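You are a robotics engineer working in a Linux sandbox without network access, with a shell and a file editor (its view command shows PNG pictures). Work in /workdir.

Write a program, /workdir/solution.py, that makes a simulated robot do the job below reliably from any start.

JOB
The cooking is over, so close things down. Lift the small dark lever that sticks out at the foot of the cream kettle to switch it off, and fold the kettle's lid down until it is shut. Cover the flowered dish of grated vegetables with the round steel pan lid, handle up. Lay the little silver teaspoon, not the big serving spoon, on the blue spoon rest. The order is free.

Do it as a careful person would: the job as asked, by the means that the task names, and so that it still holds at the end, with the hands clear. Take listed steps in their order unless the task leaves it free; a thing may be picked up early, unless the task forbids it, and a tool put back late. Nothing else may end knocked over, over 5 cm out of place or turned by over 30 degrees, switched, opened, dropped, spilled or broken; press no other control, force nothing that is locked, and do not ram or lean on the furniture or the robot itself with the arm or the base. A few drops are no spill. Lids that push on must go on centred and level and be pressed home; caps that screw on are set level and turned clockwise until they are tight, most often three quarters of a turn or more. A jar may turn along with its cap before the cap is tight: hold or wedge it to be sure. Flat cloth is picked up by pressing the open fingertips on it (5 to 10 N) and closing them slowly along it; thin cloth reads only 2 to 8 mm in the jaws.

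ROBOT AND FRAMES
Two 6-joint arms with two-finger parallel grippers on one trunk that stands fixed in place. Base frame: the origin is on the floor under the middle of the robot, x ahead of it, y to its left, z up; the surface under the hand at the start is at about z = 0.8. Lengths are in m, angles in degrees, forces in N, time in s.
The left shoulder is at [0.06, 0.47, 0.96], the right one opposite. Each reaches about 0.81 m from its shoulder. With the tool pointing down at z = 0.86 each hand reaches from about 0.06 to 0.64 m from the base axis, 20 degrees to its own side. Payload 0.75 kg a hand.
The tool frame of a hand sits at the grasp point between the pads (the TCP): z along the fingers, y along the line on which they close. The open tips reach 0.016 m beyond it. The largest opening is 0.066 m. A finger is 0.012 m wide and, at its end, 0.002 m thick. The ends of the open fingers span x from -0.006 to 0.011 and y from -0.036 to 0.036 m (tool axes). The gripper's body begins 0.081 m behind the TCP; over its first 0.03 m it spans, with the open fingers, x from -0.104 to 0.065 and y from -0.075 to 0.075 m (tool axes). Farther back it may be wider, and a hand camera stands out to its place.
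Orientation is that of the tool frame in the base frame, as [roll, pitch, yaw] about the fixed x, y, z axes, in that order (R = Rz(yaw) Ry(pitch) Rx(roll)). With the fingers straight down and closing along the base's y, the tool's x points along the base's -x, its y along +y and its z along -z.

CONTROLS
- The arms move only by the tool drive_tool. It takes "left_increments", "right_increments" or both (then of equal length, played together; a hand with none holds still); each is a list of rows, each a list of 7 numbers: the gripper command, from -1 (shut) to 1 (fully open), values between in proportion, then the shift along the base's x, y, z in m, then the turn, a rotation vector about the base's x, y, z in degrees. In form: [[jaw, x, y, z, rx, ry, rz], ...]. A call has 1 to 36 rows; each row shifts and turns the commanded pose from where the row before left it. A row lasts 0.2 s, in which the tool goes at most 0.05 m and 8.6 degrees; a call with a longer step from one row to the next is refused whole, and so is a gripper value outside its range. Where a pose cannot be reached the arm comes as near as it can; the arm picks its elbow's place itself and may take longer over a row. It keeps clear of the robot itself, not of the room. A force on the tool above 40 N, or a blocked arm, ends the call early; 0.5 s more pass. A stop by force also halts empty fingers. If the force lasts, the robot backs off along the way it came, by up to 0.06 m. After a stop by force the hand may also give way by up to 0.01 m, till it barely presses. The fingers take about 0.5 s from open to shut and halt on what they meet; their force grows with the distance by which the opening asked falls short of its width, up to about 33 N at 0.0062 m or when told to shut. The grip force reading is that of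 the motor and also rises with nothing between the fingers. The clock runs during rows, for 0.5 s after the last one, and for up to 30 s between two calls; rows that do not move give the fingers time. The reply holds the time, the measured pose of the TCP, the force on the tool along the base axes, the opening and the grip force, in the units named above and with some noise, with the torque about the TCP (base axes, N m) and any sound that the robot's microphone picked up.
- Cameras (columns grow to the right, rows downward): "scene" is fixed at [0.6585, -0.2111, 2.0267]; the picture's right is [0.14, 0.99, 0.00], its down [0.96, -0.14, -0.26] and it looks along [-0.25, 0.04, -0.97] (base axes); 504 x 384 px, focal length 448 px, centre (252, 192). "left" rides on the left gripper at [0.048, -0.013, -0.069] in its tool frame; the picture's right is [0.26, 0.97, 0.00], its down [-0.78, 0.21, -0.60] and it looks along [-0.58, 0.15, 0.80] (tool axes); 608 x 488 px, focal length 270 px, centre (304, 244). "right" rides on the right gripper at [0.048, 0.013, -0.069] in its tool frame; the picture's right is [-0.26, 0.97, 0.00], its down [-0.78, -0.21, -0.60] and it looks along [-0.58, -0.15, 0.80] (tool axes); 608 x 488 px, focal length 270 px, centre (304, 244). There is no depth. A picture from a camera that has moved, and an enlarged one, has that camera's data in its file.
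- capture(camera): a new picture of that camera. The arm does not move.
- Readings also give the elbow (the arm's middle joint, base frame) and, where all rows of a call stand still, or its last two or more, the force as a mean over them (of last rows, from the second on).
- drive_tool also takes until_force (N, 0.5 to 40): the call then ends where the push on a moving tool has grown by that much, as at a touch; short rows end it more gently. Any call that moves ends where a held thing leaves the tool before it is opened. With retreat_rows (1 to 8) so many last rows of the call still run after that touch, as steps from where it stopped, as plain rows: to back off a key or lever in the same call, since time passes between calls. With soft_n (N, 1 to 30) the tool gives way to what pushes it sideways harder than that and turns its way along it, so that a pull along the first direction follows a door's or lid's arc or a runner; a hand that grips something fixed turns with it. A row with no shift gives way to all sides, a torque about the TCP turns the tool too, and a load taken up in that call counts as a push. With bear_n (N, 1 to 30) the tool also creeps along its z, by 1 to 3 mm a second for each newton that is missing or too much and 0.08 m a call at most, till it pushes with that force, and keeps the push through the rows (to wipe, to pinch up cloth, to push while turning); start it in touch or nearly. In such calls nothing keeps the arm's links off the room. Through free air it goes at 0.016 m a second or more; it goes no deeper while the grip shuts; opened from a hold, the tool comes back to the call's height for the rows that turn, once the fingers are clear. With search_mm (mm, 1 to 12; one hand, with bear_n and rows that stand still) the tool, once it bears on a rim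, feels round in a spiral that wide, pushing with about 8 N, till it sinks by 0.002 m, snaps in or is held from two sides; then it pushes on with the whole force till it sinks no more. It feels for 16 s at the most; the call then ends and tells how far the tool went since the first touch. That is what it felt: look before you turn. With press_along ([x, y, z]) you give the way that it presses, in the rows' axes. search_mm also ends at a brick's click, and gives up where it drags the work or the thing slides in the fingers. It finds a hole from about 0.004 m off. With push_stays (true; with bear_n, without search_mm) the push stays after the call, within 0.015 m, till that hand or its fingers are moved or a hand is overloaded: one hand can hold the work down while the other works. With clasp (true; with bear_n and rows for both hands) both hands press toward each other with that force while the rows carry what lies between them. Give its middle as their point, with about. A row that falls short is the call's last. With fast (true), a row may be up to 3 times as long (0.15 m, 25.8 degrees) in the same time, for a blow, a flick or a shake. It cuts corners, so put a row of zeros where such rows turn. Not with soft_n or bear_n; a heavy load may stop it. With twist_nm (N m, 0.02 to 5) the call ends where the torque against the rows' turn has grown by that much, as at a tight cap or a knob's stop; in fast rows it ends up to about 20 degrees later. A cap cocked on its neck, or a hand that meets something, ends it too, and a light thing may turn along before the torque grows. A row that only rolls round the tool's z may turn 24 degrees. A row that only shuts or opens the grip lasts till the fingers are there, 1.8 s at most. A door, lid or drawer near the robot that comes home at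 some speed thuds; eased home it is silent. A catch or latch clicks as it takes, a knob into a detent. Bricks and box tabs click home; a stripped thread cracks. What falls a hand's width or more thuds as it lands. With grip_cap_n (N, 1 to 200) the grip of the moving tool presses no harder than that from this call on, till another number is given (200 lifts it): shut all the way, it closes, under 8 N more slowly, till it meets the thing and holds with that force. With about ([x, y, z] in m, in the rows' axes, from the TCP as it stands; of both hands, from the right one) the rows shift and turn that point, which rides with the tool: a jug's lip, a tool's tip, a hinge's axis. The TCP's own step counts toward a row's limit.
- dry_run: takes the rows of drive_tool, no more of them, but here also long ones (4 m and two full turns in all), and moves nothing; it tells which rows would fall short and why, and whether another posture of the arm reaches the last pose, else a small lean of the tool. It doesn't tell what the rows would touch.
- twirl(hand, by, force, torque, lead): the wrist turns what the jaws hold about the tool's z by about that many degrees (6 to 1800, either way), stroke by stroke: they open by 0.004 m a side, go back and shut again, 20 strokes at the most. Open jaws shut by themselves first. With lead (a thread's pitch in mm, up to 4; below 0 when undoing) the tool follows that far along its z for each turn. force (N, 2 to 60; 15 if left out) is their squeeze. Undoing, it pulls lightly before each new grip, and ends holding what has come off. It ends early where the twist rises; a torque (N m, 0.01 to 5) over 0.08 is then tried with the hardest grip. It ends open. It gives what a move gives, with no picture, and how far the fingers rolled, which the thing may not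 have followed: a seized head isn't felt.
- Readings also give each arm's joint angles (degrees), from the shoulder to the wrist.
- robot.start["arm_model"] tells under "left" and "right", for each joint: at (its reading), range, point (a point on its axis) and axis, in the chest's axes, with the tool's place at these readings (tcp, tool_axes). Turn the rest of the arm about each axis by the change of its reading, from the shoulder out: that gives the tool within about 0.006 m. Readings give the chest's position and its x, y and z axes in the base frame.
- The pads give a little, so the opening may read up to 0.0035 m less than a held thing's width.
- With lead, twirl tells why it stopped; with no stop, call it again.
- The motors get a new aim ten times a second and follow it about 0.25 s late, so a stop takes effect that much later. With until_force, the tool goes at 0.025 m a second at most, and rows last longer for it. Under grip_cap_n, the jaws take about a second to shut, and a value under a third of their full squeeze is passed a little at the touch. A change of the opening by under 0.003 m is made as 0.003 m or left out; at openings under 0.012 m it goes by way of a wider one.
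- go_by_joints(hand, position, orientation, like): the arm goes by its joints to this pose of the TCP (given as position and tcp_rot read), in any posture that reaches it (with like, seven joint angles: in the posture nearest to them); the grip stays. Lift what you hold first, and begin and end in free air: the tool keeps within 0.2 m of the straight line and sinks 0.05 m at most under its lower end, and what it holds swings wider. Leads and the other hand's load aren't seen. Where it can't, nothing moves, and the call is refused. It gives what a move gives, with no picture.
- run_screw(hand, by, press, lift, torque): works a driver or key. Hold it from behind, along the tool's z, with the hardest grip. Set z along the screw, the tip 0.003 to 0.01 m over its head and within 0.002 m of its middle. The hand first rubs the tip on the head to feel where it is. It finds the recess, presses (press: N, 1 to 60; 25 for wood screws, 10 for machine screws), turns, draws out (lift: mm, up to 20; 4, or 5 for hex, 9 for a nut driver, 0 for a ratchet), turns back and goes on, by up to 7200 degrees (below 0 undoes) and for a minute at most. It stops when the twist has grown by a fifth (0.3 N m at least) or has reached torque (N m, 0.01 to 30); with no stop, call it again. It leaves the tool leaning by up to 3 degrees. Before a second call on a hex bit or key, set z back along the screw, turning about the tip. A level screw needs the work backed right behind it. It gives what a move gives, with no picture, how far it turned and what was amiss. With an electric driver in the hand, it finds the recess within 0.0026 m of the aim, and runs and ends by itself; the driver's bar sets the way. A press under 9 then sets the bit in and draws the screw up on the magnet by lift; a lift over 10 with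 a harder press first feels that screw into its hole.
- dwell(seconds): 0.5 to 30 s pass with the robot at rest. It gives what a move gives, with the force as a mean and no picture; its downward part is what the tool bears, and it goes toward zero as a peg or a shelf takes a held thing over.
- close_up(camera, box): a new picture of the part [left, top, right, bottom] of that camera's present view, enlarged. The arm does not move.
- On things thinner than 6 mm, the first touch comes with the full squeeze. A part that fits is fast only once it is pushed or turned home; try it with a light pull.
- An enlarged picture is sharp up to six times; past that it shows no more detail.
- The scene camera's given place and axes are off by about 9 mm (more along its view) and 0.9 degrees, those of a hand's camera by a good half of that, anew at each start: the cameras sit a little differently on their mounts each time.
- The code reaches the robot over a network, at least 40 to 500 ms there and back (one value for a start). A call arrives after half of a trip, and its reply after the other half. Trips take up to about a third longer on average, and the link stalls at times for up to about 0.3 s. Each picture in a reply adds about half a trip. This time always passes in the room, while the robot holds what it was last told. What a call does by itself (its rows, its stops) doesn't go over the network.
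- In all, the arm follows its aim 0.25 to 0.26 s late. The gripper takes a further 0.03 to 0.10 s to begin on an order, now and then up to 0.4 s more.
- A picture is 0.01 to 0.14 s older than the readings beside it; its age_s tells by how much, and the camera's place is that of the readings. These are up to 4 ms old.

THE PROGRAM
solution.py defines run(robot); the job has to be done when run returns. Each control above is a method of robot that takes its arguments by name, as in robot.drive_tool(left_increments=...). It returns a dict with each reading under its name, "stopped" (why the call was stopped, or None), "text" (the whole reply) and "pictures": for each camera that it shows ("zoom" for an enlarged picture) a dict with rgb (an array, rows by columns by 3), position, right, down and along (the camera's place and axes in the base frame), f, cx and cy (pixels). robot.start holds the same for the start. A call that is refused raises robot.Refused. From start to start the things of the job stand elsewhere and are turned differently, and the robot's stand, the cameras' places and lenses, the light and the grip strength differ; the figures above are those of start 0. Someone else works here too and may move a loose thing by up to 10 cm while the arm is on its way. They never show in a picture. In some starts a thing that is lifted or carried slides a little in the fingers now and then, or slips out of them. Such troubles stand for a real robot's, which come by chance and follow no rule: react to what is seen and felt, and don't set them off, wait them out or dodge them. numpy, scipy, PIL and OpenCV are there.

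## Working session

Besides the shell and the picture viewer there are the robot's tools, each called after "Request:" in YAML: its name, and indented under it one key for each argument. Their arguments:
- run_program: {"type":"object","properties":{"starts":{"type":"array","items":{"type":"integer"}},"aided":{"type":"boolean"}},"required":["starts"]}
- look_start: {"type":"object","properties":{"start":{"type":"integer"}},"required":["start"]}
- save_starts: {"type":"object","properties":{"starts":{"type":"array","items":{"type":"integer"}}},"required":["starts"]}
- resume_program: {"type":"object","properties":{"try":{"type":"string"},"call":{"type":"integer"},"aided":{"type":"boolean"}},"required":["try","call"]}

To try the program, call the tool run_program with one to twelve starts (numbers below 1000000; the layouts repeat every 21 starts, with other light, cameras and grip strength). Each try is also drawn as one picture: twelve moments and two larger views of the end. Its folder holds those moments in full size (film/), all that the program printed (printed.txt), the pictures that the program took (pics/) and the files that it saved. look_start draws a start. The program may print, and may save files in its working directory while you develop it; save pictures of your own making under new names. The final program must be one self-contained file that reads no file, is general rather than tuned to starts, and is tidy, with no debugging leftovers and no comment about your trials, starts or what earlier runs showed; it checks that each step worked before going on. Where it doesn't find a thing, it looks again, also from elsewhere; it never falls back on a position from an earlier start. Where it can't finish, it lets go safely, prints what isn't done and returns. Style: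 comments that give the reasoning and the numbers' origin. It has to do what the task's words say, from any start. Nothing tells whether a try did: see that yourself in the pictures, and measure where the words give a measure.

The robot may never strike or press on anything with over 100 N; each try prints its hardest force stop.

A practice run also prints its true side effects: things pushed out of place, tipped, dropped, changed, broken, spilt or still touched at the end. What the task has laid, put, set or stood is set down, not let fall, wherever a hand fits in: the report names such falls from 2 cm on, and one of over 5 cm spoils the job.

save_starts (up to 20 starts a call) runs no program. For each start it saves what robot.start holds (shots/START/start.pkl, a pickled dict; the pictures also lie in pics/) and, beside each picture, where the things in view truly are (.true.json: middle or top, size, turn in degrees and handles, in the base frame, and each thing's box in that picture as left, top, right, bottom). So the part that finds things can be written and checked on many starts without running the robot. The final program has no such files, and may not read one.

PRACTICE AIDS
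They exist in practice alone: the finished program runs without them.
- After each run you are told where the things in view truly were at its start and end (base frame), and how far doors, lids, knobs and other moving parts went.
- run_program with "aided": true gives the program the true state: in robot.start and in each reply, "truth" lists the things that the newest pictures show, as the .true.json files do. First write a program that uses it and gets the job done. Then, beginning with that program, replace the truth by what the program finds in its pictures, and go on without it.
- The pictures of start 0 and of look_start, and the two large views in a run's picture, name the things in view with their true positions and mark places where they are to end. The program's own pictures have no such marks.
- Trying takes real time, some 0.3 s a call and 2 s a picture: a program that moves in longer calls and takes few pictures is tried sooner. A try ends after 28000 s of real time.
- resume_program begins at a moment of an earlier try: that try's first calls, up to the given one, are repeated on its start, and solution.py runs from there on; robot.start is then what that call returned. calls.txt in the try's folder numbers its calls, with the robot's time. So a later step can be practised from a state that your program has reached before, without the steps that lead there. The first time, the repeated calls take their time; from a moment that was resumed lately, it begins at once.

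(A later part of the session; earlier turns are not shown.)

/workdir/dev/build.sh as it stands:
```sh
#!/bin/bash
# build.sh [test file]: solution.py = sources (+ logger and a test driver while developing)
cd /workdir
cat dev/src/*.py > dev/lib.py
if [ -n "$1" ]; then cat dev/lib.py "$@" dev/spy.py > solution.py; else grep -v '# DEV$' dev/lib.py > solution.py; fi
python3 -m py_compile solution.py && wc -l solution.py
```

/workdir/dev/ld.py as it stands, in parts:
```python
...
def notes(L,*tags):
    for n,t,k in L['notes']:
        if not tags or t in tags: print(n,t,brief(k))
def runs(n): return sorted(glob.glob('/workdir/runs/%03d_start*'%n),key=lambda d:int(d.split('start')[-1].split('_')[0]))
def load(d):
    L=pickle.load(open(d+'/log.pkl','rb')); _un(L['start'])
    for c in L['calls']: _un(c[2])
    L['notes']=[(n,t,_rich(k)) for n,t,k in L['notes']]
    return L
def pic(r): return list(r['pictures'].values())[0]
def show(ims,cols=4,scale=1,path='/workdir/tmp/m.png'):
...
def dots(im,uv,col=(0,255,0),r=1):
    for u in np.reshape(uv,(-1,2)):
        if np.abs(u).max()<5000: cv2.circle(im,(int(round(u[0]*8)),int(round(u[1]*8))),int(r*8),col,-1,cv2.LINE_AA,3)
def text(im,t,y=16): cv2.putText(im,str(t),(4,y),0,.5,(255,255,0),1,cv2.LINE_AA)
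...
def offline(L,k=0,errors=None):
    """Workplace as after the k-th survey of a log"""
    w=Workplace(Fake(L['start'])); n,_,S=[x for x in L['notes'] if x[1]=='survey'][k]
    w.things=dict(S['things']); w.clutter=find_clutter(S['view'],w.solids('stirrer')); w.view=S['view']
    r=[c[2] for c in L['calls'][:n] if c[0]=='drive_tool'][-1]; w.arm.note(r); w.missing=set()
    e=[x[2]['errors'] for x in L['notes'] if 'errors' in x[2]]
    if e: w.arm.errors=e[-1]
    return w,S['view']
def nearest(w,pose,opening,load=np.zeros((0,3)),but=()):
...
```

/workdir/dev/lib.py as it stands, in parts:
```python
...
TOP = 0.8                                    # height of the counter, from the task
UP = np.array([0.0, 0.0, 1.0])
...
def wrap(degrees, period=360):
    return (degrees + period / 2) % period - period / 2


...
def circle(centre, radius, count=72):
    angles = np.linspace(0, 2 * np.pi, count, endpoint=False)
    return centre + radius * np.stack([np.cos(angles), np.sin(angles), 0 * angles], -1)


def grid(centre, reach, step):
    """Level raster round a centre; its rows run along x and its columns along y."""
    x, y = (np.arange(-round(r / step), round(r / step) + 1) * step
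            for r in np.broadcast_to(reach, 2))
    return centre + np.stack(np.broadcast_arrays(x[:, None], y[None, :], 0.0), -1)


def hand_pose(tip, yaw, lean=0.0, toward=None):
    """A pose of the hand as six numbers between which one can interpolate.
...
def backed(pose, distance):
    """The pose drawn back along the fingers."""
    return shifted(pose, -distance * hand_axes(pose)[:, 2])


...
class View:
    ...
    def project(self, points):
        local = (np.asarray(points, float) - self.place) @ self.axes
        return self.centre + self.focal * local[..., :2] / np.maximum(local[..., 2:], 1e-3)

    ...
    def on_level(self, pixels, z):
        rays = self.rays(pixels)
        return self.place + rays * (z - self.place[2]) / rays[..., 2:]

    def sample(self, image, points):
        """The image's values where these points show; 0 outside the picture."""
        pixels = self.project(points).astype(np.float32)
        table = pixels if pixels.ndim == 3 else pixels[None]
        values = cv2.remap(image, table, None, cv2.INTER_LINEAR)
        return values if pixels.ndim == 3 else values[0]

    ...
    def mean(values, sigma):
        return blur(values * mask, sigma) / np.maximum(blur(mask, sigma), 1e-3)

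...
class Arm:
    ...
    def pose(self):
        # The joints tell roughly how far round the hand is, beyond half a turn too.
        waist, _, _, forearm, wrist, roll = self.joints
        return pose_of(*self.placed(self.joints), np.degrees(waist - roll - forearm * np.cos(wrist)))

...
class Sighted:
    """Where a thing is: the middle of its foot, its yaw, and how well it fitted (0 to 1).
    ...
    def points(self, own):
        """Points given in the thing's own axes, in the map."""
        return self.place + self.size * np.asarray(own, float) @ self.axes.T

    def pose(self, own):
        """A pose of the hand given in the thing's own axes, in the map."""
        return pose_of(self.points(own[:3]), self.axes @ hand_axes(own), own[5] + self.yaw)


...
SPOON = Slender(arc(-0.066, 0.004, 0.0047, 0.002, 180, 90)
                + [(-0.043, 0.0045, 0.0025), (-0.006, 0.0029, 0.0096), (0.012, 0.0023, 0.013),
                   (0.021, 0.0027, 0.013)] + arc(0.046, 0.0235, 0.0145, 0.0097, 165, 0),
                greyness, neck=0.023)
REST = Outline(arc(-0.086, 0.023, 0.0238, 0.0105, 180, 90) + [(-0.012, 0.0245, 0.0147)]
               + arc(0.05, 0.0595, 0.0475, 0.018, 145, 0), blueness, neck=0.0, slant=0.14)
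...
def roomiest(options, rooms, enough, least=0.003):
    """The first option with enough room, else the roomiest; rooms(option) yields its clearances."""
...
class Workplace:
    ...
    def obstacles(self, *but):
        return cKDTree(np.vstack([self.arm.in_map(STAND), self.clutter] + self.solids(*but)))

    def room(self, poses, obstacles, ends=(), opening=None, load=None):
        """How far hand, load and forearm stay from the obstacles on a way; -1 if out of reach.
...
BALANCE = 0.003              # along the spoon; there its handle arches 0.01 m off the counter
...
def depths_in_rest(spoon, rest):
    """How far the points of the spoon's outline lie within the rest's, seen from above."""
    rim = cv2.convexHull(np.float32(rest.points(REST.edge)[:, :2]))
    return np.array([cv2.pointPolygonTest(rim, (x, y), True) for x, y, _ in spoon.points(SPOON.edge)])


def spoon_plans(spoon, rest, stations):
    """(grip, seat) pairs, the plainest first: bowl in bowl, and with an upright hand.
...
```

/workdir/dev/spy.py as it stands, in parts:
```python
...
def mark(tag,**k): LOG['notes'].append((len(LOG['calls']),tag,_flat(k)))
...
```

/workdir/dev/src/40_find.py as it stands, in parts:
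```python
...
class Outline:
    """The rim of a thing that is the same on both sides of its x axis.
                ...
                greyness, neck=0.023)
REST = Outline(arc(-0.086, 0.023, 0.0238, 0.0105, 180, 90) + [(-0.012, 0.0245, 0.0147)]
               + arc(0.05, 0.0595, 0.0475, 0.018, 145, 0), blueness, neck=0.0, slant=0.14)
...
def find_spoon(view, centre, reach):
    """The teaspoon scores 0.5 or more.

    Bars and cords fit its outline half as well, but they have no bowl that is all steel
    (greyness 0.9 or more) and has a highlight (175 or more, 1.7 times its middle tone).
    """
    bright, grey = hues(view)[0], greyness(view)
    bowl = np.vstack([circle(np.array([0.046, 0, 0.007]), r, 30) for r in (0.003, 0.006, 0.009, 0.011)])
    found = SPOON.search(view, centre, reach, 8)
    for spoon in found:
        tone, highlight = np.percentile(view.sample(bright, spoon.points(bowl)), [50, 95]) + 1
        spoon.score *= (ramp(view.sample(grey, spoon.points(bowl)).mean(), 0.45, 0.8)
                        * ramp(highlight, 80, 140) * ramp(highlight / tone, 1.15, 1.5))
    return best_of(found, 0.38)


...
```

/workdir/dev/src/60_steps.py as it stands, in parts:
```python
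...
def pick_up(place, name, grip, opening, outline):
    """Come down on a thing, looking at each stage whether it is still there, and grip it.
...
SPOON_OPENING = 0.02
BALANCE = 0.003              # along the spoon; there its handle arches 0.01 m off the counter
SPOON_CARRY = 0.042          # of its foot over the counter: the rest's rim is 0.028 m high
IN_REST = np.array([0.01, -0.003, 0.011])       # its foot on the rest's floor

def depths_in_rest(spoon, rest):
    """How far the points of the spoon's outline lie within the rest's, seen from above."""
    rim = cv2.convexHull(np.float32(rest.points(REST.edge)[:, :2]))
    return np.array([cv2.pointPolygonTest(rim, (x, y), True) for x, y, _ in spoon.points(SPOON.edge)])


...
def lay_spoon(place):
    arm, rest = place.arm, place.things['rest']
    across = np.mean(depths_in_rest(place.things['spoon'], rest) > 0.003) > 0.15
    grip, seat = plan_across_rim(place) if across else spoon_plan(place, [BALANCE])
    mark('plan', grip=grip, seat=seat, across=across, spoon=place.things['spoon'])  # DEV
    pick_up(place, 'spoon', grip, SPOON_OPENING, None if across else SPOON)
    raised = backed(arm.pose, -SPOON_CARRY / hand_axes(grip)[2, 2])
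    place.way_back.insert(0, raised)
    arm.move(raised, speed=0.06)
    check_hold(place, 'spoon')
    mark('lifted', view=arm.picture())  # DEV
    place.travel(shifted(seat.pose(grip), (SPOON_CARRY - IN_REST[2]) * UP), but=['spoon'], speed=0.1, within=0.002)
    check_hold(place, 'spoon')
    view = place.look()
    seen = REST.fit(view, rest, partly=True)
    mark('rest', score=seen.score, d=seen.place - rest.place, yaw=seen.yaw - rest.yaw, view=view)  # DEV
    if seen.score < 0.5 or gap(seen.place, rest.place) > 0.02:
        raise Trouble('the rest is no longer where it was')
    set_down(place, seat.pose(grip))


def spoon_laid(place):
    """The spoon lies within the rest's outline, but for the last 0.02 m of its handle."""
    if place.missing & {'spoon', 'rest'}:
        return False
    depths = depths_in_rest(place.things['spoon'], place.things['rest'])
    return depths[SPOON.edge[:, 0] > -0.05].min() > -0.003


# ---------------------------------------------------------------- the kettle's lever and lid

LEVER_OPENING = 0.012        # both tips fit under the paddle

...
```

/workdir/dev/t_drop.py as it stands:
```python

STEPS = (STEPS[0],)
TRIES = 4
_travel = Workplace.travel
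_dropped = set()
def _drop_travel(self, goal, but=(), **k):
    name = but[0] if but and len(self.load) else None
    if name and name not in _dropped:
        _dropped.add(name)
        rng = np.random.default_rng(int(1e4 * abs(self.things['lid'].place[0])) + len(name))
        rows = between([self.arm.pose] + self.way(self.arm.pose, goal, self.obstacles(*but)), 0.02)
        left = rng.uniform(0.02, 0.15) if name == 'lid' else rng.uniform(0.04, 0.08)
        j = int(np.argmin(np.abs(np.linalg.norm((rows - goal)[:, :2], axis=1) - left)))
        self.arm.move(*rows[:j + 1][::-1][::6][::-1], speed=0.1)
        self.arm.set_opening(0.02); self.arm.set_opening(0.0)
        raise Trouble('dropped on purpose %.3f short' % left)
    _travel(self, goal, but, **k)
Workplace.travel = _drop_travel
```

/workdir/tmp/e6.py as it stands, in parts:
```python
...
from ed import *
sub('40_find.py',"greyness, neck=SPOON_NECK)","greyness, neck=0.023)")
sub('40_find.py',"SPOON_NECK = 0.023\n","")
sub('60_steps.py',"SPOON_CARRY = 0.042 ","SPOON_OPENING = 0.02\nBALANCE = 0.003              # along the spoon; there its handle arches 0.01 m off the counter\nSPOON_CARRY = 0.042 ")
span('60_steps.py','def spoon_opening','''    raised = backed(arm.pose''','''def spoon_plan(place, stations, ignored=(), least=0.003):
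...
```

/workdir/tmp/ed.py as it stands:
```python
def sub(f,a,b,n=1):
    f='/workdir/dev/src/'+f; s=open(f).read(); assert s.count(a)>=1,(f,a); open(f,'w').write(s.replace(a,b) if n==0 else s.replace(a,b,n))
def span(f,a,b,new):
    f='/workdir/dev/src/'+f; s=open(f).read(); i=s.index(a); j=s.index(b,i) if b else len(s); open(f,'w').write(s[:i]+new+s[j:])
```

View /workdir/tmp/m.png

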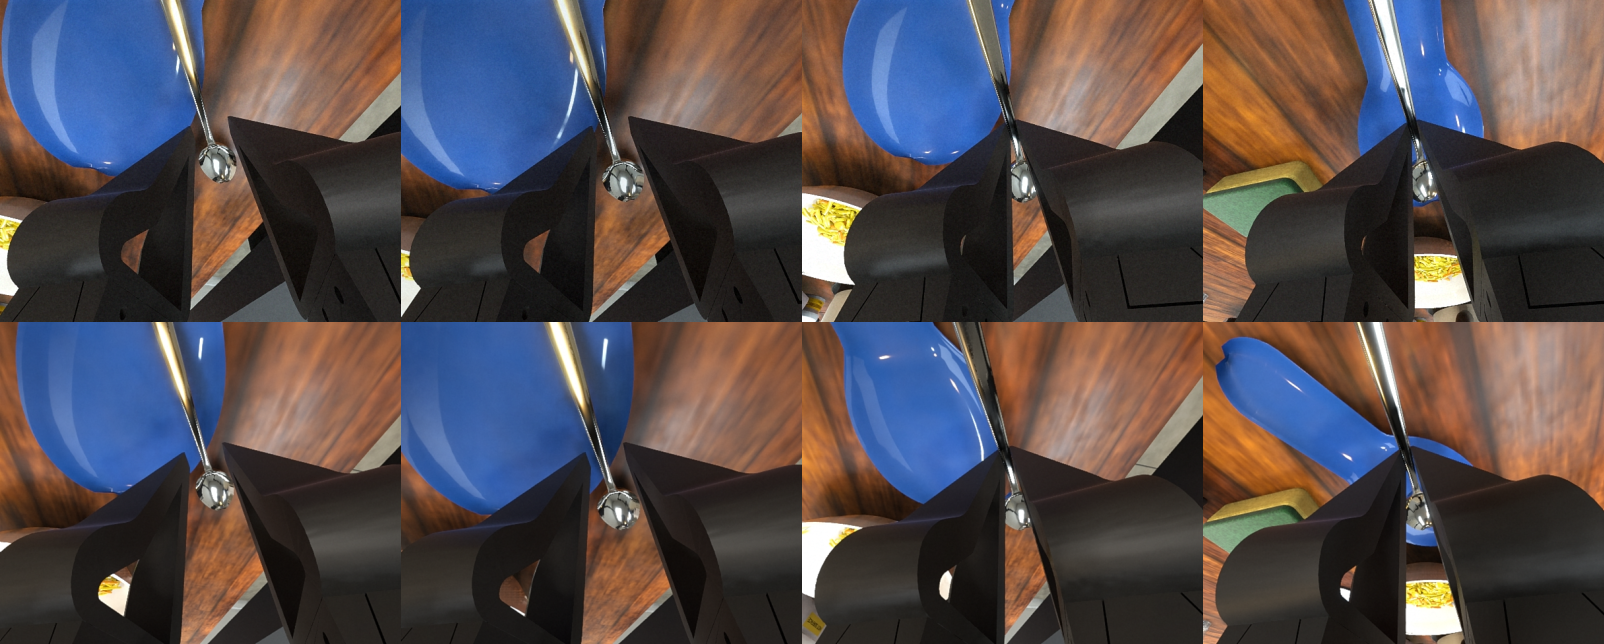

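```bash
cd /workdir && cat > tmp/a6.py <<'E'
import sys; sys.path.insert(0,'dev')
from ld import *
L=load(runs(17)[-1]); notes(L,'survey')
w,v=offline(L,2)
sp,rest=w.things['spoon'],w.things['rest']
print(np.mean(depths_in_rest(sp,rest)>.003))
obs=w.obstacles('spoon'),w.obstacles('spoon','rest'); R=[]
for grip,seat in spoon_plans(sp,rest,[BALANCE]):
    R.append(([w.room([backed(t.pose(grip),.05),t.pose(grip)],o,opening=.02) for t,o in zip((sp,seat),obs)],grip,seat))
R.sort(key=lambda r:-min(r[0]))
for r,g,s in R[:5]: print(np.round(r,4),g,nearest(w,sp.pose(g),.02,but=['spoon']),nearest(w,s.pose(g),.02,but=['spoon','rest']))
g=grid(rest.place+[0,0,.015],.2,.00066); im=np.ascontiguousarray(v.sample(v.rgb,g).astype(np.uint8))
uv=lambda P:((v.on_level(v.project(P),g[0,0,2])-g[0,0])/.00066)[...,1::-1]
dots(im,uv(sp.points(SPOON.edge))); dots(im,uv(rest.points(REST.edge)),(255,0,0)); dots(im,uv(w.clutter[w.clutter[:,2]<.81]),(255,255,0)); show([im],1)
E
python3 tmp/a6.py | cut -c1-330; cat tmp/feas.py
```

```text
6 survey things=kettle=(0.458 0.086 0.800 y90 s0.60 o1) dish=(0.480 -0.144 0.800 y0 s1.00) lid=(0.680 -0.125 0.800 y43 s0.42) rest=(0.411 -0.367 0.800 y78 s0.94) stirrer=(0.643 -0.042 0.800 y63 s0.82) spoon=(0.272 -0.135 0.800 y259 s0.61) missing=set() errors=[0.,0.,0.,0.,0.,0.,0.,0.,0.,0.,0.,0.,0.,0.,0.,0.]
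36 survey things=kettle=(0.458 0.086 0.800 y90 s0.60 o1) dish=(0.480 -0.144 0.800 y0 s1.00) lid=(0.680 -0.125 0.800 y43 s0.42) rest=(0.406 -0.367 0.800 y80 s0.87) stirrer=(0.643 -0.041 0.800 y63 s0.82) spoon=(0.376 -0.315 0.800 y118 s0.84) missing=set() errors=[0.007,-0.,0.006,-0.017,-0.048,0.015,0.016,0.006,-0.,-0.001,-0.003,0.
63 survey things=kettle=(0.458 0.086 0.800 y90 s0.63 o1) dish=(0.480 -0.144 0.800 y0 s1.00) lid=(0.680 -0.125 0.800 y43 s0.42) rest=(0.442 -0.340 0.800 y116 s0.83) stirrer=(0.643 -0.042 0.800 y63 s0.82) spoon=(0.377 -0.317 0.800 y117 s0.83) missing=set() errors=[0.006,0.,0.015,-0.017,-0.058,0.014,0.017,0.008,0.002,-0.001,-0.003,
70 survey things=kettle=(0.458 0.086 0.800 y90 s0.64 o1) dish=(0.480 -0.144 0.800 y0 s1.00) lid=(0.680 -0.125 0.800 y43 s0.42) rest=(0.442 -0.340 0.800 y116 s0.83) stirrer=(0.643 -0.041 0.800 y63 s0.82) spoon=(0.377 -0.317 0.800 y117 s0.83) missing=set() errors=[0.006,0.,0.015,-0.017,-0.058,0.014,0.017,0.008,0.002,-0.001,-0.003,
77 survey things=kettle=(0.458 0.086 0.800 y90 s0.62 o1) dish=(0.480 -0.144 0.800 y0 s1.00) lid=(0.680 -0.125 0.800 y43 s0.42) rest=(0.442 -0.340 0.800 y116 s0.83) stirrer=(0.643 -0.041 0.800 y63 s0.82) spoon=(0.377 -0.317 0.800 y117 s0.83) missing=set() errors=[0.006,0.,0.015,-0.017,-0.058,0.014,0.017,0.008,0.002,-0.001,-0.003,
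0.0
[0.0028 0.04  ] [ 0.003   0.      0.0052 12.      0.      0.    ] ({'rest': (3, (np.float64(0.403), np.float64(-0.318), np.float64(0.824)))}, array([  19,   15,  122,   18,   49, -111])) ({}, array([  14,   21,  108,   16,   57, -111]))
[0.0028 0.04  ] [ 0.003   0.      0.0052 12.      0.      0.    ] ({'rest': (3, (np.float64(0.403), np.float64(-0.318), np.float64(0.824)))}, array([  19,   15,  122,   18,   49, -111])) ({}, array([ 25,  20, 110, -14,  54,  99]))
[0.0027 0.04  ] [   0.003    0.       0.004    0.       0.    -180.   ] ({'rest': (3, (np.float64(0.391), np.float64(-0.318), np.float64(0.825)))}, array([ 25,  14, 122,   1,  46,  87])) ({}, array([ 19,  20, 109,   1,  53,  83]))
[0.0027 0.04  ] [   0.003    0.       0.004    0.       0.    -180.   ] ({'rest': (3, (np.float64(0.391), np.float64(-0.318), np.float64(0.825)))}, array([ 25,  14, 122,   1,  46,  87])) ({}, array([ 20,  20, 109,   1,  53, -97]))
[0.0027 0.04  ] [0.003 0.    0.004 0.    0.    0.   ] ({'rest': (4, (np.float64(0.386), np.float64(-0.309), np.float64(0.825)))}, array([ 27,  14, 122,   1,  46, -91])) ({}, array([ 21,  20, 110,   1,  53, -96]))
import sys; sys.path.insert(0,'dev')
from ld import *
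from multiprocessing import Pool
cv2.setNumThreads(1)
class Stop(Exception): pass
def job(a):
    d,name,N=a
    L=load(d); w,view=offline(L,0); rng=np.random.default_rng(hash(d[-3:])%1000); out=[]
    th=w.things[name]; edge=w.arm.in_map(np.array([0.215,0,0.8]))[0]
    others=cKDTree(np.vstack([w.clutter]+[s[s[:,2]<0.86] for s in w.solids(name,'stirrer')])[:,:2])
    def stop(*a,**k): raise Stop()
    M=[]
    lib.mark=lambda t,**k:M.append((t,k))
    def pick(place,nm,outline,grip,opening):
        t=place.things[nm]; place.way(ASIDE,backed(t.pose(grip),0.05),place.obstacles(),opening=max(opening,0.03)); raise Stop()
    lib.pick_up=pick
    while len(out)<N:
        p=th.place+rng.uniform(0.04,0.1)*heading(rng.uniform(0,360)); s=Sighted(p,th.yaw+rng.uniform(-15,15))
        pts=s.points(SOLIDS[name])
        if others.query(pts[:,:2])[0].min()<0.005 or p[0]<edge+0.02 or gap(p,w.arm.chain.shoulder)>0.76: continue
        w.things[name]=s; M.clear(); t=time.time()
        try: (lay_spoon if name=='spoon' else cover_dish)(w)
        except Stop: r='ok'
        except Trouble as e: r=str(e)
        out.append((d,s,r,[round(k['room'],3) for t_,k in M if t_=='room'],[k for t_,k in M if t_=='plan'],time.time()-t))
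    return out
if __name__=='__main__':
    name=sys.argv[1]; N=int(sys.argv[2])
    D=runs(13)+[d for d in runs(12) if not d.endswith(('t0','t5'))]
    with Pool(2) as p: R=sum(p.map(job,[(d,name,N) for d in D]),[])
    pickle.dump(R,open('tmp/feas_%s.pkl'%name,'wb'))
    print(len(R),'bad',sum(r[2]!='ok' for r in R),'time max',max(r[5] for r in R))
    for r in R:
        if r[2]!='ok' or min(r[3])<0.006: print(r[0][-8:],brief(r[1]),r[2],r[3],brief(r[4][0]) if r[4] else '')
```

View /workdir/tmp/m.png

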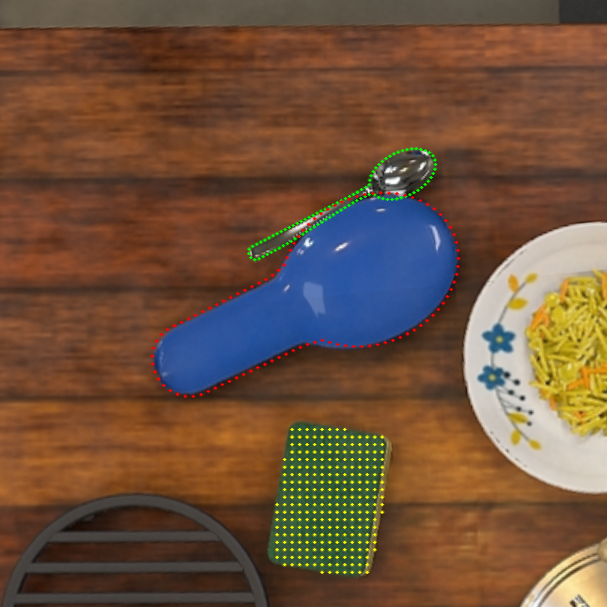

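```bash
cd /workdir && cat > tmp/e7.py <<'E'
import sys; sys.path.insert(0,'tmp')
from ed import *
sub('60_steps.py',"BALANCE = 0.003              # along the spoon; there its handle arches 0.01 m off the counter\n",
"""# Places along the spoon to grip it at, and the tips' height there.  The first is its balance,
# where the handle arches 0.01 m off the counter; the handle's end is only 0.002 m high.
STATIONS = np.array([[0.003, 0, 0.004], [-0.015, 0, 0.004], [0.018, 0, 0.004], [-0.035, 0, 0.001], [-0.055, 0, 0]])
""")
span('60_steps.py','def depths_in_rest','''    raised = backed(arm.pose''','''def depths_in_rest(place, points):
    """How far these points of the spoon lie within the rest's outline, seen from above."""
    rim = cv2.convexHull(np.float32(place.things['rest'].points(REST.edge)[:, :2]))
    return np.array([cv2.pointPolygonTest(rim, (x, y), True) for x, y, _ in place.things['spoon'].points(points)])


def spoon_plans(spoon, rest, stations):
    """(grip, seat) pairs, the plainest first: bowl in bowl, and with an upright hand.

    The hand leans along the spoon to keep clear of what stands near, or at the first
    station, where the fingers get under the handle, even across it.
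    """
    along = [(0, 0)] + [(lean, way) for lean in (12, 24, 35) for way in (0, 180)]
    across = [(lean, way) for lean in (12, 24, 33, 42) for way in (90, 270, 45, 135, 225, 315)]
    for index, station in enumerate(stations):
        for reverse, (lean, way) in itertools.product((0, 180), along if index else along + across):
            tip = station + 0.006 * np.sin(np.radians(lean)) * UP
            pairs = [(yaw, wrap(rest.yaw + reverse - spoon.yaw) + more)
                     for yaw in wrap(spoon.yaw, 180) + np.array([-180, 0, 180]) for more in (-360, 0, 360)]
            # The wrist is in the middle of its range at a yaw of 45 degrees there, of 20 at the rest.
            for yaw, swing in sorted(pairs, key=lambda p: max(abs(p[0] - 45), abs(p[0] + p[1] - 20))):
                if abs(yaw - 45) < 170 and abs(yaw + swing - 20) < 170:
                    yield (hand_pose(tip, yaw - spoon.yaw, lean, way),
                           Sighted(rest.points(IN_REST), spoon.yaw + swing))


def spoon_plan(place, stations, *ignored):
    """The grip and the seat that leave the hand room."""
    spoon, rest = place.things['spoon'], place.things['rest']
    obstacles = place.obstacles('spoon', *ignored), place.obstacles('spoon', 'rest')

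    def rooms(plan):
        for thing, others in zip((spoon, plan[1]), obstacles):
            pose = thing.pose(plan[0])
            yield place.room([backed(pose, 0.05), pose], others, opening=SPOON_OPENING)

    return roomiest(spoon_plans(spoon, rest, stations), rooms, 0.01, 0.004)


def lay_spoon(place):
    arm, rest = place.arm, place.things['rest']
    on_rim = np.mean(depths_in_rest(place, SPOON.edge) > 0.003) > 0.15
    try:
        grip, seat = spoon_plan(place, STATIONS)
    except Trouble:
        if not on_rim:
            raise
        # It has fallen across the rest's rim and too little sticks out: take it on the rest's floor.
        place.things['spoon'].place[2] = TOP + 0.007
        grip, seat = spoon_plan(place, [STATIONS[depths_in_rest(place, STATIONS[:4]).argmax()]], 'rest')
    mark('plan', grip=grip, seat=seat, across=on_rim, spoon=place.things['spoon'])  # DEV
    pick_up(place, 'spoon', grip, SPOON_OPENING, None if on_rim else SPOON)
''')
sub('60_steps.py',"""    depths = depths_in_rest(place.things['spoon'], place.things['rest'])
    return depths[SPOON.edge[:, 0] > -0.05].min() > -0.003""","""    return depths_in_rest(place, SPOON.edge[SPOON.edge[:, 0] > -0.05]).min() > -0.003""")
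E
python3 tmp/e7.py && dev/build.sh dev/t_drop.py && grep -n "dropped on purpose\|spoon" runs/017_start46/calls.txt | head -3; sed -n 55,66p runs/017_start46/calls.txt | cut -c1-150
```

```text
1866 solution.py
55 117.5 s drive_tool
56 119.3 s drive_tool
57 121.1 s drive_tool
58 128.0 s drive_tool
59 128.2 s capture
60 128.8 s close_up
61 129.3 s close_up
62 129.8 s close_up
63 130.4 s close_up
64 140.2 s drive_tool
65 141.7 s drive_tool
66 142.0 s capture
```

Request:
run_program:
  starts: [46,67,25,38,28,47]
  aided: true

```text
start 46: the program ran to its end; ended at 122 s after 62 calls; force stops 0; side effects: none; picture: runs/018_start46/film.png
truly, at the start (base frame, m): kettle switch middle [0.344, 0.025, 0.829], turned to 14.0 degrees (shut 0.0, open 14.0); kettle lid middle [0.441, 0.027, 1.072], turned to 81.7 degrees (shut 0.0, open 82.0); steel pan lid middle [0.66, -0.132, 0.817], turned -90.0 degrees; flowered bowl middle [0.46, -0.15, 0.825], turned -90.0 degrees; teaspoon middle [0.25, -0.14, 0.807], turned -102.0 degrees; spoon rest middle [0.388, -0.375, 0.814], turned 78.0 degrees; kettle middle [0.44, 0.048, 0.914], turned -90.0 degrees; place mat middle [0.362, 0.605, 0.803], turned -90.0 degrees
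truly, at the end (base frame, m): kettle switch middle [0.344, 0.025, 0.829], turned to 14.0 degrees (shut 0.0, open 14.0); kettle lid middle [0.441, 0.027, 1.072], turned to 81.7 degrees (shut 0.0, open 82.0); steel pan lid middle [0.66, -0.132, 0.817], turned -90.0 degrees; flowered bowl middle [0.46, -0.15, 0.825], turned -90.0 degrees; teaspoon middle [0.395, -0.366, 0.818], turned 78.0 degrees; spoon rest middle [0.388, -0.375, 0.814], turned 78.0 degrees; place mat middle [0.362, 0.605, 0.803], turned -90.0 degrees
truly, parts that move: kettle switch turns from 0 (shut) to 14 (open) degrees: 14 at the start, 14 to 14 on the way, 14 at the end; kettle lid turns from 0 (shut) to 82 (open) degrees: 81.7 at the start, 81.7 to 81.7 on the way, 81.7 at the end; small plate knob turns from 0 (shut) to -250 (open) degrees: -0 at the start, -0 to -0 on the way, -0 at the end
the teaspoon on the rest: dropped on purpose 0.061 short
calls 62 pics 29 cpu 36

start 67: the program ran to its end; ended at 182 s after 92 calls; force stops 1, the hardest at 55 N; side effects: none; picture: runs/018_start67/film.png
truly, at the start (base frame, m): kettle switch middle [0.344, 0.025, 0.829], turned to 14.0 degrees (shut 0.0, open 14.0); kettle lid middle [0.441, 0.027, 1.072], turned to 81.7 degrees (shut 0.0, open 82.0); steel pan lid middle [0.66, -0.132, 0.817], turned -90.0 degrees; flowered bowl middle [0.46, -0.15, 0.825], turned -90.0 degrees; teaspoon middle [0.25, -0.14, 0.807], turned -102.0 degrees; spoon rest middle [0.388, -0.375, 0.814], turned 78.0 degrees; place mat middle [0.362, 0.605, 0.803], turned -90.0 degrees; kettle middle [0.44, 0.048, 0.914], turned -90.0 degrees
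truly, at the end (base frame, m): kettle switch middle [0.344, 0.025, 0.829], turned to 14.0 degrees (shut 0.0, open 14.0); kettle lid middle [0.441, 0.027, 1.072], turned to 81.7 degrees (shut 0.0, open 82.0); steel pan lid middle [0.66, -0.132, 0.817], turned -90.0 degrees; flowered bowl middle [0.46, -0.15, 0.825], turned -90.0 degrees; teaspoon middle [0.38, -0.364, 0.816], turned 93.0 degrees; spoon rest middle [0.393, -0.373, 0.814], turned 76.0 degrees; place mat middle [0.362, 0.605, 0.803], turned -90.0 degrees
truly, parts that move: kettle switch turns from 0 (shut) to 14 (open) degrees: 14 at the start, 14 to 14 on the way, 14 at the end; kettle lid turns from 0 (shut) to 82 (open) degrees: 81.7 at the start, 81.7 to 81.7 on the way, 81.7 at the end; small plate knob turns from 0 (shut) to -250 (open) degrees: -0 at the start, -0 to -0 on the way, -0 at the end
the teaspoon on the rest: dropped on purpose 0.040 short
the teaspoon on the rest: stopped in row 2 (right hand): the force on the tool passed its limit at 55 N (the readings are from after the stop)
calls 92 pics 44 cpu 56

start 25: the program ran to its end; ended at 157 s after 106 calls; force stops 0; side effects: none; picture: runs/018_start25/film.png
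truly, at the start (base frame, m): kettle switch middle [0.344, 0.025, 0.829], turned to 14.0 degrees (shut 0.0, open 14.0); kettle lid middle [0.441, 0.027, 1.072], turned to 81.7 degrees (shut 0.0, open 82.0); steel pan lid middle [0.66, -0.132, 0.817], turned -90.0 degrees; flowered bowl middle [0.46, -0.15, 0.825], turned -90.0 degrees; teaspoon middle [0.25, -0.14, 0.807], turned -102.0 degrees; spoon rest middle [0.388, -0.375, 0.814], turned 78.0 degrees; place mat middle [0.362, 0.605, 0.803], turned -90.0 degrees; kettle middle [0.44, 0.049, 0.914], turned -90.0 degrees
truly, at the end (base frame, m): kettle switch middle [0.344, 0.025, 0.829], turned to 14.0 degrees (shut 0.0, open 14.0); kettle lid middle [0.441, 0.027, 1.072], turned to 81.7 degrees (shut 0.0, open 82.0); steel pan lid middle [0.66, -0.132, 0.817], turned -90.0 degrees; flowered bowl middle [0.46, -0.15, 0.825], turned -90.0 degrees; teaspoon middle [0.393, -0.365, 0.82], turned -115.0 degrees; spoon rest middle [0.384, -0.374, 0.814], turned 78.0 degrees; place mat middle [0.362, 0.605, 0.803], turned -90.0 degrees
truly, parts that move: kettle switch turns from 0 (shut) to 14 (open) degrees: 14 at the start, 14 to 14 on the way, 14 at the end; kettle lid turns from 0 (shut) to 82 (open) degrees: 81.7 at the start, 81.7 to 81.7 on the way, 81.7 at the end; small plate knob turns from 0 (shut) to -250 (open) degrees: -0 at the start, -0 to -0 on the way, -0 at the end
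the teaspoon on the rest: stopped in row 5 (right hand): the held thing left the tool
the teaspoon on the rest: dropped on purpose 0.074 short
calls 106 pics 57 cpu 53

start 38: the program ran to its end; ended at 131 s after 85 calls; force stops 0; side effects: none; picture: runs/018_start38/film.png
truly, at the start (base frame, m): kettle switch middle [0.344, -0.025, 0.829], turned to 14.0 degrees (shut 0.0, open 14.0); kettle lid middle [0.441, -0.023, 1.072], turned to 81.7 degrees (shut 0.0, open 82.0); steel pan lid middle [0.66, -0.182, 0.817], turned -90.0 degrees; flowered bowl middle [0.46, -0.2, 0.825], turned -90.0 degrees; teaspoon middle [0.288, -0.199, 0.807], turned -57.0 degrees; spoon rest middle [0.329, -0.42, 0.814], turned -165.0 degrees; place mat middle [0.362, 0.555, 0.803], turned -90.0 degrees
truly, at the end (base frame, m): kettle switch middle [0.344, -0.025, 0.829], turned to 14.0 degrees (shut 0.0, open 14.0); kettle lid middle [0.441, -0.023, 1.072], turned to 81.7 degrees (shut 0.0, open 82.0); steel pan lid middle [0.66, -0.182, 0.817], turned -90.0 degrees; flowered bowl middle [0.46, -0.2, 0.825], turned -90.0 degrees; teaspoon middle [0.319, -0.416, 0.817], turned -165.0 degrees; spoon rest middle [0.329, -0.42, 0.814], turned -165.0 degrees; place mat middle [0.362, 0.555, 0.803], turned -90.0 degrees
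truly, parts that move: kettle switch turns from 0 (shut) to 14 (open) degrees: 14 at the start, 14 to 14 on the way, 14 at the end; kettle lid turns from 0 (shut) to 82 (open) degrees: 81.7 at the start, 81.7 to 81.7 on the way, 81.7 at the end; small plate knob turns from 0 (shut) to -250 (open) degrees: -0 at the start, -0 to -0 on the way, -0 at the end
the teaspoon on the rest: dropped on purpose 0.048 short
calls 85 pics 48 cpu 44

start 28: the program ran to its end; ended at 165 s after 82 calls; force stops 0; side effects: none; picture: runs/018_start28/film.png
truly, at the start (base frame, m): kettle switch middle [0.344, 0.025, 0.829], turned to 14.0 degrees (shut 0.0, open 14.0); kettle lid middle [0.441, 0.027, 1.072], turned to 81.7 degrees (shut 0.0, open 82.0); steel pan lid middle [0.66, -0.132, 0.817], turned -90.0 degrees; flowered bowl middle [0.46, -0.15, 0.825], turned -90.0 degrees; teaspoon middle [0.322, -0.102, 0.807], turned 69.0 degrees; spoon rest middle [0.352, -0.365, 0.814], turned 51.0 degrees; kettle middle [0.44, 0.048, 0.914], turned -90.0 degrees; place mat middle [0.362, 0.605, 0.803], turned -90.0 degrees
truly, at the end (base frame, m): kettle switch middle [0.344, 0.025, 0.829], turned to 14.0 degrees (shut 0.0, open 14.0); kettle lid middle [0.441, 0.027, 1.072], turned to 81.7 degrees (shut 0.0, open 82.0); steel pan lid middle [0.66, -0.132, 0.817], turned -90.0 degrees; flowered bowl middle [0.46, -0.15, 0.825], turned -90.0 degrees; teaspoon middle [0.354, -0.277, 0.807], turned 61.0 degrees; spoon rest middle [0.352, -0.365, 0.814], turned 51.0 degrees; place mat middle [0.362, 0.605, 0.803], turned -90.0 degrees
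truly, parts that move: kettle switch turns from 0 (shut) to 14 (open) degrees: 14 at the start, 14 to 14 on the way, 14 at the end; kettle lid turns from 0 (shut) to 82 (open) degrees: 81.7 at the start, 81.7 to 81.7 on the way, 81.7 at the end; small plate knob turns from 0 (shut) to -250 (open) degrees: -0 at the start, -0 to -0 on the way, -0 at the end
the teaspoon on the rest: the spoon is no longer where it was
the teaspoon on the rest: dropped on purpose 0.077 short
the teaspoon on the rest: stopped in row 3 (right hand): the held thing left the tool
the teaspoon on the rest: the hand finds no room
Not done: the teaspoon on the rest
calls 82 pics 47 cpu 61

start 47: the program ran to its end; ended at 182 s after 90 calls; force stops 0; side effects: teaspoon on the floor; teaspoon was dropped, not set down; picture: runs/018_start47/film.png
truly, at the start (base frame, m): kettle switch middle [0.344, 0.025, 0.829], turned to 14.0 degrees (shut 0.0, open 14.0); kettle lid middle [0.441, 0.027, 1.072], turned to 81.7 degrees (shut 0.0, open 82.0); steel pan lid middle [0.66, -0.132, 0.817], turned -90.0 degrees; flowered bowl middle [0.46, -0.15, 0.825], turned -90.0 degrees; teaspoon middle [0.247, -0.137, 0.807], turned -82.0 degrees; spoon rest middle [0.33, -0.399, 0.814], turned 122.0 degrees; place mat middle [0.362, 0.605, 0.803], turned -90.0 degrees; kettle middle [0.44, 0.048, 0.914], turned -90.0 degrees
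truly, at the end (base frame, m): kettle switch middle [0.344, 0.025, 0.829], turned to 14.0 degrees (shut 0.0, open 14.0); kettle lid middle [0.441, 0.027, 1.072], turned to 81.7 degrees (shut 0.0, open 82.0); steel pan lid middle [0.66, -0.132, 0.817], turned -90.0 degrees; flowered bowl middle [0.46, -0.15, 0.825], turned -90.0 degrees; spoon rest middle [0.331, -0.398, 0.814], turned 126.0 degrees; sponge middle [0.55, -0.33, 0.816]; place mat middle [0.362, 0.605, 0.803], turned -90.0 degrees; trivet middle [0.635, -0.46, 0.809], turned -90.0 degrees
truly, parts that move: kettle switch turns from 0 (shut) to 14 (open) degrees: 14 at the start, 14 to 14 on the way, 14 at the end; kettle lid turns from 0 (shut) to 82 (open) degrees: 81.7 at the start, 81.7 to 81.7 on the way, 81.7 at the end; small plate knob turns from 0 (shut) to -250 (open) degrees: -0 at the start, -0 to -0 on the way, -0 at the end
the teaspoon on the rest: dropped on purpose 0.059 short
the teaspoon on the rest: the spoon is not in the hand
the teaspoon on the rest: not found: spoon
Not done: the teaspoon on the rest
calls 90 pics 49 cpu 69
```

```bash
cd /workdir && cat > tmp/a5.py <<'E'
import sys; sys.path.insert(0,'dev')
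from ld import *
ims=[]
for d in runs(18):
    L=load(d); print(d); notes(L,'plan','grip','trouble')
    if d[-2:] in('47','67','28'):
        n=[n for n,t,k in L['notes'] if t=='plan' ][2 if d[-2:]=='28' else 1]
        k=[k for m,t,k in L['notes'] if t=='survey' and m<=n][-1]; v=k['view']
        g=grid(k['things']['rest'].place+[0,0,.015],.16,.00066); im=np.ascontiguousarray(v.sample(v.rgb,g).astype(np.uint8)); text(im,d[-7:]); ims.append(im)
        ims+=[pic(c[2])['rgb'] for c in L['calls'][n:] if c[0]=='capture' and c[1]['camera']=='right'][1:4]
        if d[-2:]=='47':
            for i in range(n,n+18):
                c=L['calls'][i]
                if c[0]=='drive_tool': r=c[2]; print('  ',i,len(c[1]['right_increments']),r['right_position'],r['right_tcp_rot'],r['right_contact_force'],r['right_width'],r.get('heard'),r['stopped'])
show(ims,4,.66)
E
python3 tmp/a5.py | cut -c1-200
```

```text
/workdir/runs/018_start25
19 plan grip=[0.003,0.,0.004,0.,0.,-180.] seat=(0.396 -0.370 0.811 y78 s0.00) across=False spoon=(0.251 -0.146 0.800 y258 s0.56)
30 grip name=spoon opening=0.0048 tip=[-0.003,0.001,-0.]
31 trouble t=stopped in row 5 (right hand): the held thing left the tool
43 plan grip=[0.003,0.,0.004,0.,0.,-180.] seat=(0.396 -0.370 0.811 y78 s0.00) across=False spoon=(0.257 -0.133 0.800 y253 s0.60)
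54 grip name=spoon opening=0.0048 tip=[-0.002,-0.001,-0.001]
59 trouble t=dropped on purpose 0.074 short
71 plan grip=[0.018,0.,0.007,-35.,0.,0.] seat=(0.390 -0.369 0.811 y-100 s0.00) across=True spoon=(0.341 -0.329 0.800 y129 s0.76)
85 grip name=spoon opening=0.0082 tip=[-0.001,0.001,0.002]
/workdir/runs/018_start28
16 plan grip=[0.003,0.,0.004,0.,0.,-0.] seat=(0.335 -0.355 0.811 y51 s0.00) across=False spoon=(0.296 -0.101 0.800 y69 s0.69)
20 trouble t=the spoon is no longer where it was
29 plan grip=[0.003,0.,0.004,0.,0.,-0.] seat=(0.335 -0.355 0.811 y51 s0.00) across=False spoon=(0.256 -0.079 0.800 y74 s0.60)
40 grip name=spoon opening=0.0051 tip=[-0.005,-0.005,-0.002]
45 trouble t=dropped on purpose 0.077 short
54 plan grip=[0.003,0.,0.008,-0.,-42.,0.] seat=(0.335 -0.355 0.811 y51 s0.00) across=False spoon=(0.317 -0.271 0.800 y56 s0.71)
63 grip name=spoon opening=0.0022 tip=[0.002,-0.002,0.002]
64 trouble t=stopped in row 3 (right hand): the held thing left the tool
73 trouble t=the hand finds no room
/workdir/runs/018_start38
27 plan grip=[0.003,0.,0.004,0.,0.,-180.] seat=(0.329 -0.408 0.811 y194 s0.00) across=False spoon=(0.301 -0.187 0.800 y302 s0.77)
38 grip name=spoon opening=0.0048 tip=[0.001,0.,-0.001]
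43 trouble t=dropped on purpose 0.048 short
55 plan grip=[-0.015,0.,0.004,0.,0.,-180.] seat=(0.329 -0.408 0.811 y194 s0.00) across=True spoon=(0.331 -0.363 0.800 y222 s0.79)
66 grip name=spoon opening=0.0056 tip=[-0.002,-0.,-0.001]
/workdir/runs/018_start46
14 plan grip=[0.003,0.,0.004,0.,0.,-180.] seat=(0.416 -0.358 0.811 y78 s0.00) across=False spoon=(0.272 -0.135 0.800 y259 s0.61)
25 grip name=spoon opening=0.0047 tip=[-0.001,0.001,-0.001]
30 trouble t=dropped on purpose 0.061 short
37 plan grip=[-0.035,0.,0.001,0.,0.,-0.] seat=(0.411 -0.357 0.811 y80 s0.00) across=True spoon=(0.377 -0.315 0.807 y114 s0.85)
47 grip name=spoon opening=0.0073 tip=[0.,-0.,0.001]
/workdir/runs/018_start47
16 plan grip=[0.003,0.,0.004,0.,0.,-180.] seat=(0.321 -0.398 0.811 y123 s0.00) across=False spoon=(0.238 -0.148 0.800 y279 s0.70)
26 grip name=spoon opening=0.0047 tip=[0.001,-0.001,-0.001]
31 trouble t=dropped on purpose 0.059 short
40 plan grip=[0.003,0.,0.004,0.,0.,-180.] seat=(0.321 -0.398 0.811 y123 s0.00) across=True spoon=(0.300 -0.338 0.807 y156 s0.77)
51 grip name=spoon opening=0 tip=[-0.001,0.,0.001]
51 trouble t=the spoon is not in the hand
   40 2 [0.2122, -0.6879, 1.097] [176.7, -0.3, 133.1] [-1.9, 3.9, -3.7] 0.03 None None
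   41 16 [0.3038, -0.33, 0.8753] [-179.3, -1.2, 152.7] [-10.0, -6.8, 1.1] 0.03 None None
   43 2 [0.3049, -0.329, 0.8757] [-179.3, -1.1, 152.6] [-9.9, -6.5, -0.6] 0.02 None None
   44 5 [0.3042, -0.3306, 0.8465] [180.0, -1.7, 152.6] [1.8, 0.9, 6.6] 0.02 None None
   45 2 [0.308, -0.3305, 0.8464] [179.8, -1.6, 152.2] [-10.7, -4.4, 1.7] 0.02 None None
   46 2 [0.3063, -0.3297, 0.8457] [-179.9, -1.5, 152.6] [12.8, 5.9, -5.3] 0.02 None None
   48 4 [0.3057, -0.3298, 0.8287] [179.6, -1.5, 152.7] [1.9, 1.9, 7.1] 0.02 None None
   50 2 [0.3053, -0.3297, 0.828] [179.7, -1.5, 152.3] [0.0, -0.2, 5.0] 0.0 None None
   51 5 [0.306, -0.3294, 0.8666] [-180.0, -1.8, 152.4] [-0.9, -0.1, -10.6] 0.0 None None
   52 16 [0.2107, -0.6849, 1.0943] [176.5, -0.8, 133.4] [-4.9, 9.3, -10.4] 0.0 None None
/workdir/runs/018_start67
16 plan grip=[0.003,0.,0.004,0.,0.,-180.] seat=(0.385 -0.365 0.811 y77 s0.00) across=False spoon=(0.243 -0.139 0.800 y258 s0.54)
30 grip name=spoon opening=0.0047 tip=[0.001,0.001,0.001]
35 trouble t=dropped on purpose 0.040 short
44 plan grip=[-0.035,0.,0.001,0.,0.,0.] seat=(0.379 -0.364 0.811 y79 s0.00) across=True spoon=(0.344 -0.333 0.807 y110 s0.79)
55 trouble t=stopped in row 2 (right hand): the force on the tool passed its limit at 55 N (the reading
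64 plan grip=[-0.035,0.,0.001,0.,0.,0.] seat=(0.380 -0.364 0.811 y79 s0.00) across=True spoon=(0.343 -0.334 0.807 y109 s0.80)
75 grip name=spoon opening=0.0071 tip=[0.003,0.001,0.002]
```

View /workdir/tmp/m.png

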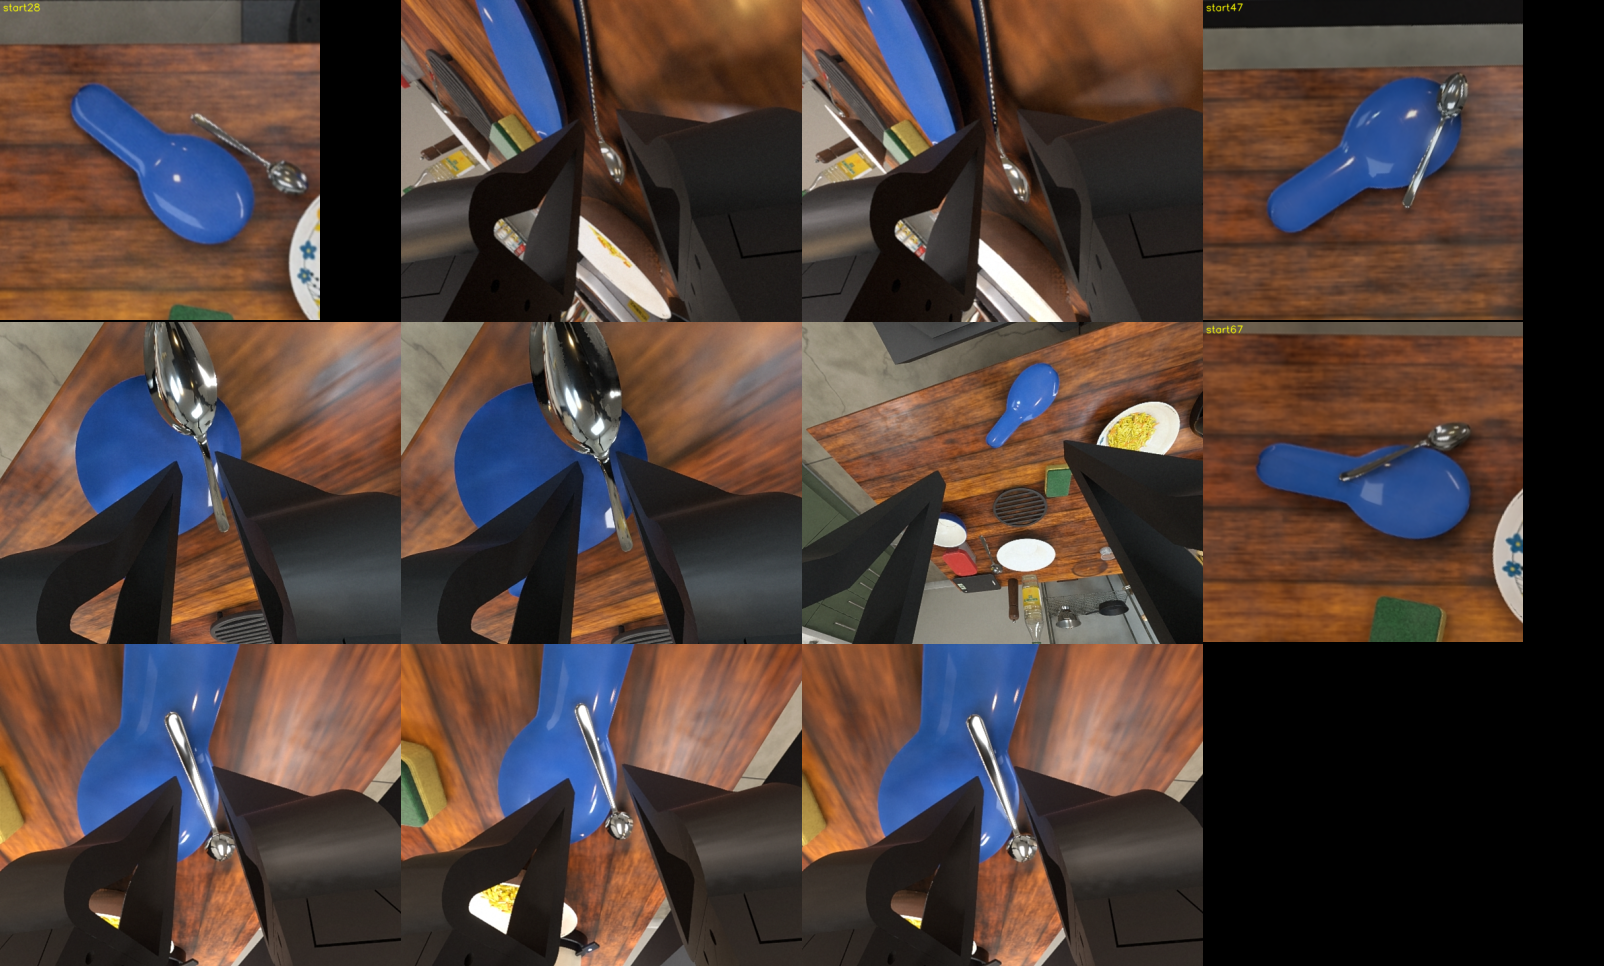

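```bash
cd /workdir && cat > tmp/e8.py <<'E'
import sys; sys.path.insert(0,'tmp')
from ed import *
sub('60_steps.py',"""    rim = cv2.convexHull(np.float32(place.things['rest'].points(REST.edge)[:, :2]))
""","""    left, right = np.split(np.float32(place.things['rest'].points(REST.edge)[:, :2]), 2)
    rim = np.vstack([left, right[::-1]])
""")
span('60_steps.py','''    for index, station in enumerate(stations):''','def spoon_plan(place','''    for station, leans in [(station, along) for station in stations] + [(stations[0], across)]:
        for reverse, (lean, way) in itertools.product((0, 180), leans):
            tip = station + 0.006 * np.sin(np.radians(lean)) * UP
            pairs = [(yaw, wrap(rest.yaw + reverse - spoon.yaw) + more)
                     for yaw in wrap(spoon.yaw, 180) + np.array([-180, 0, 180]) for more in (-360, 0, 360)]
            # The wrist is in the middle of its range at a yaw of 45 degrees there, of 20 at the rest.
            for yaw, swing in sorted(pairs, key=lambda p: max(abs(p[0] - 45), abs(p[0] + p[1] - 20))):
                if abs(yaw - 45) < 170 and abs(yaw + swing - 20) < 170:
                    yield (hand_pose(tip, yaw - spoon.yaw, lean, way),
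                           Sighted(rest.points(IN_REST), spoon.yaw + swing))


''')
sub('60_steps.py',"place[2] = TOP + 0.007","place[2] = TOP + 0.009")
span('60_steps.py','def spoon_laid','''

# ---------------------------------------------------------------- the kettle's lever''','''def spoon_laid(place):
    """The rest bears the spoon: its balance lies well within the rim, and its bowl is over it too."""
    if place.missing & {'spoon', 'rest'}:
        return False
    balance, bowl = depths_in_rest(place, [STATIONS[0], SPOON_BOWL])
    return balance > 0.008 and bowl > 0
''')
sub('40_find.py',"circle(np.array([0.046, 0, 0.007]), r, 30)","circle(SPOON_BOWL, r, 30)")
sub('40_find.py',"REST = Outline(","SPOON_BOWL = np.array([0.046, 0, 0.007])\nREST = Outline(")
E
python3 tmp/e8.py && cat > dev/t_st.py <<'E'

STEPS = (STEPS[0],)
TRIES = 2
_sp = spoon_plan
def spoon_plan(place, stations, *ig):
    i = 1 + int(1e4 * abs(place.robot.start['right_position'][1])) % 4
    print('station', STATIONS[i])
    return _sp(place, [STATIONS[i]], *ig)
E
sed -i "s/i = 1 + int(1e4 \* abs(place.robot.start\['right_position'\]\[1\])) % 4/i = 3 + int(1e4 * abs(place.robot.start['right_position'][1])) % 2/" dev/t_st.py && dev/build.sh dev/t_st.py
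```

```text
1859 solution.py
```

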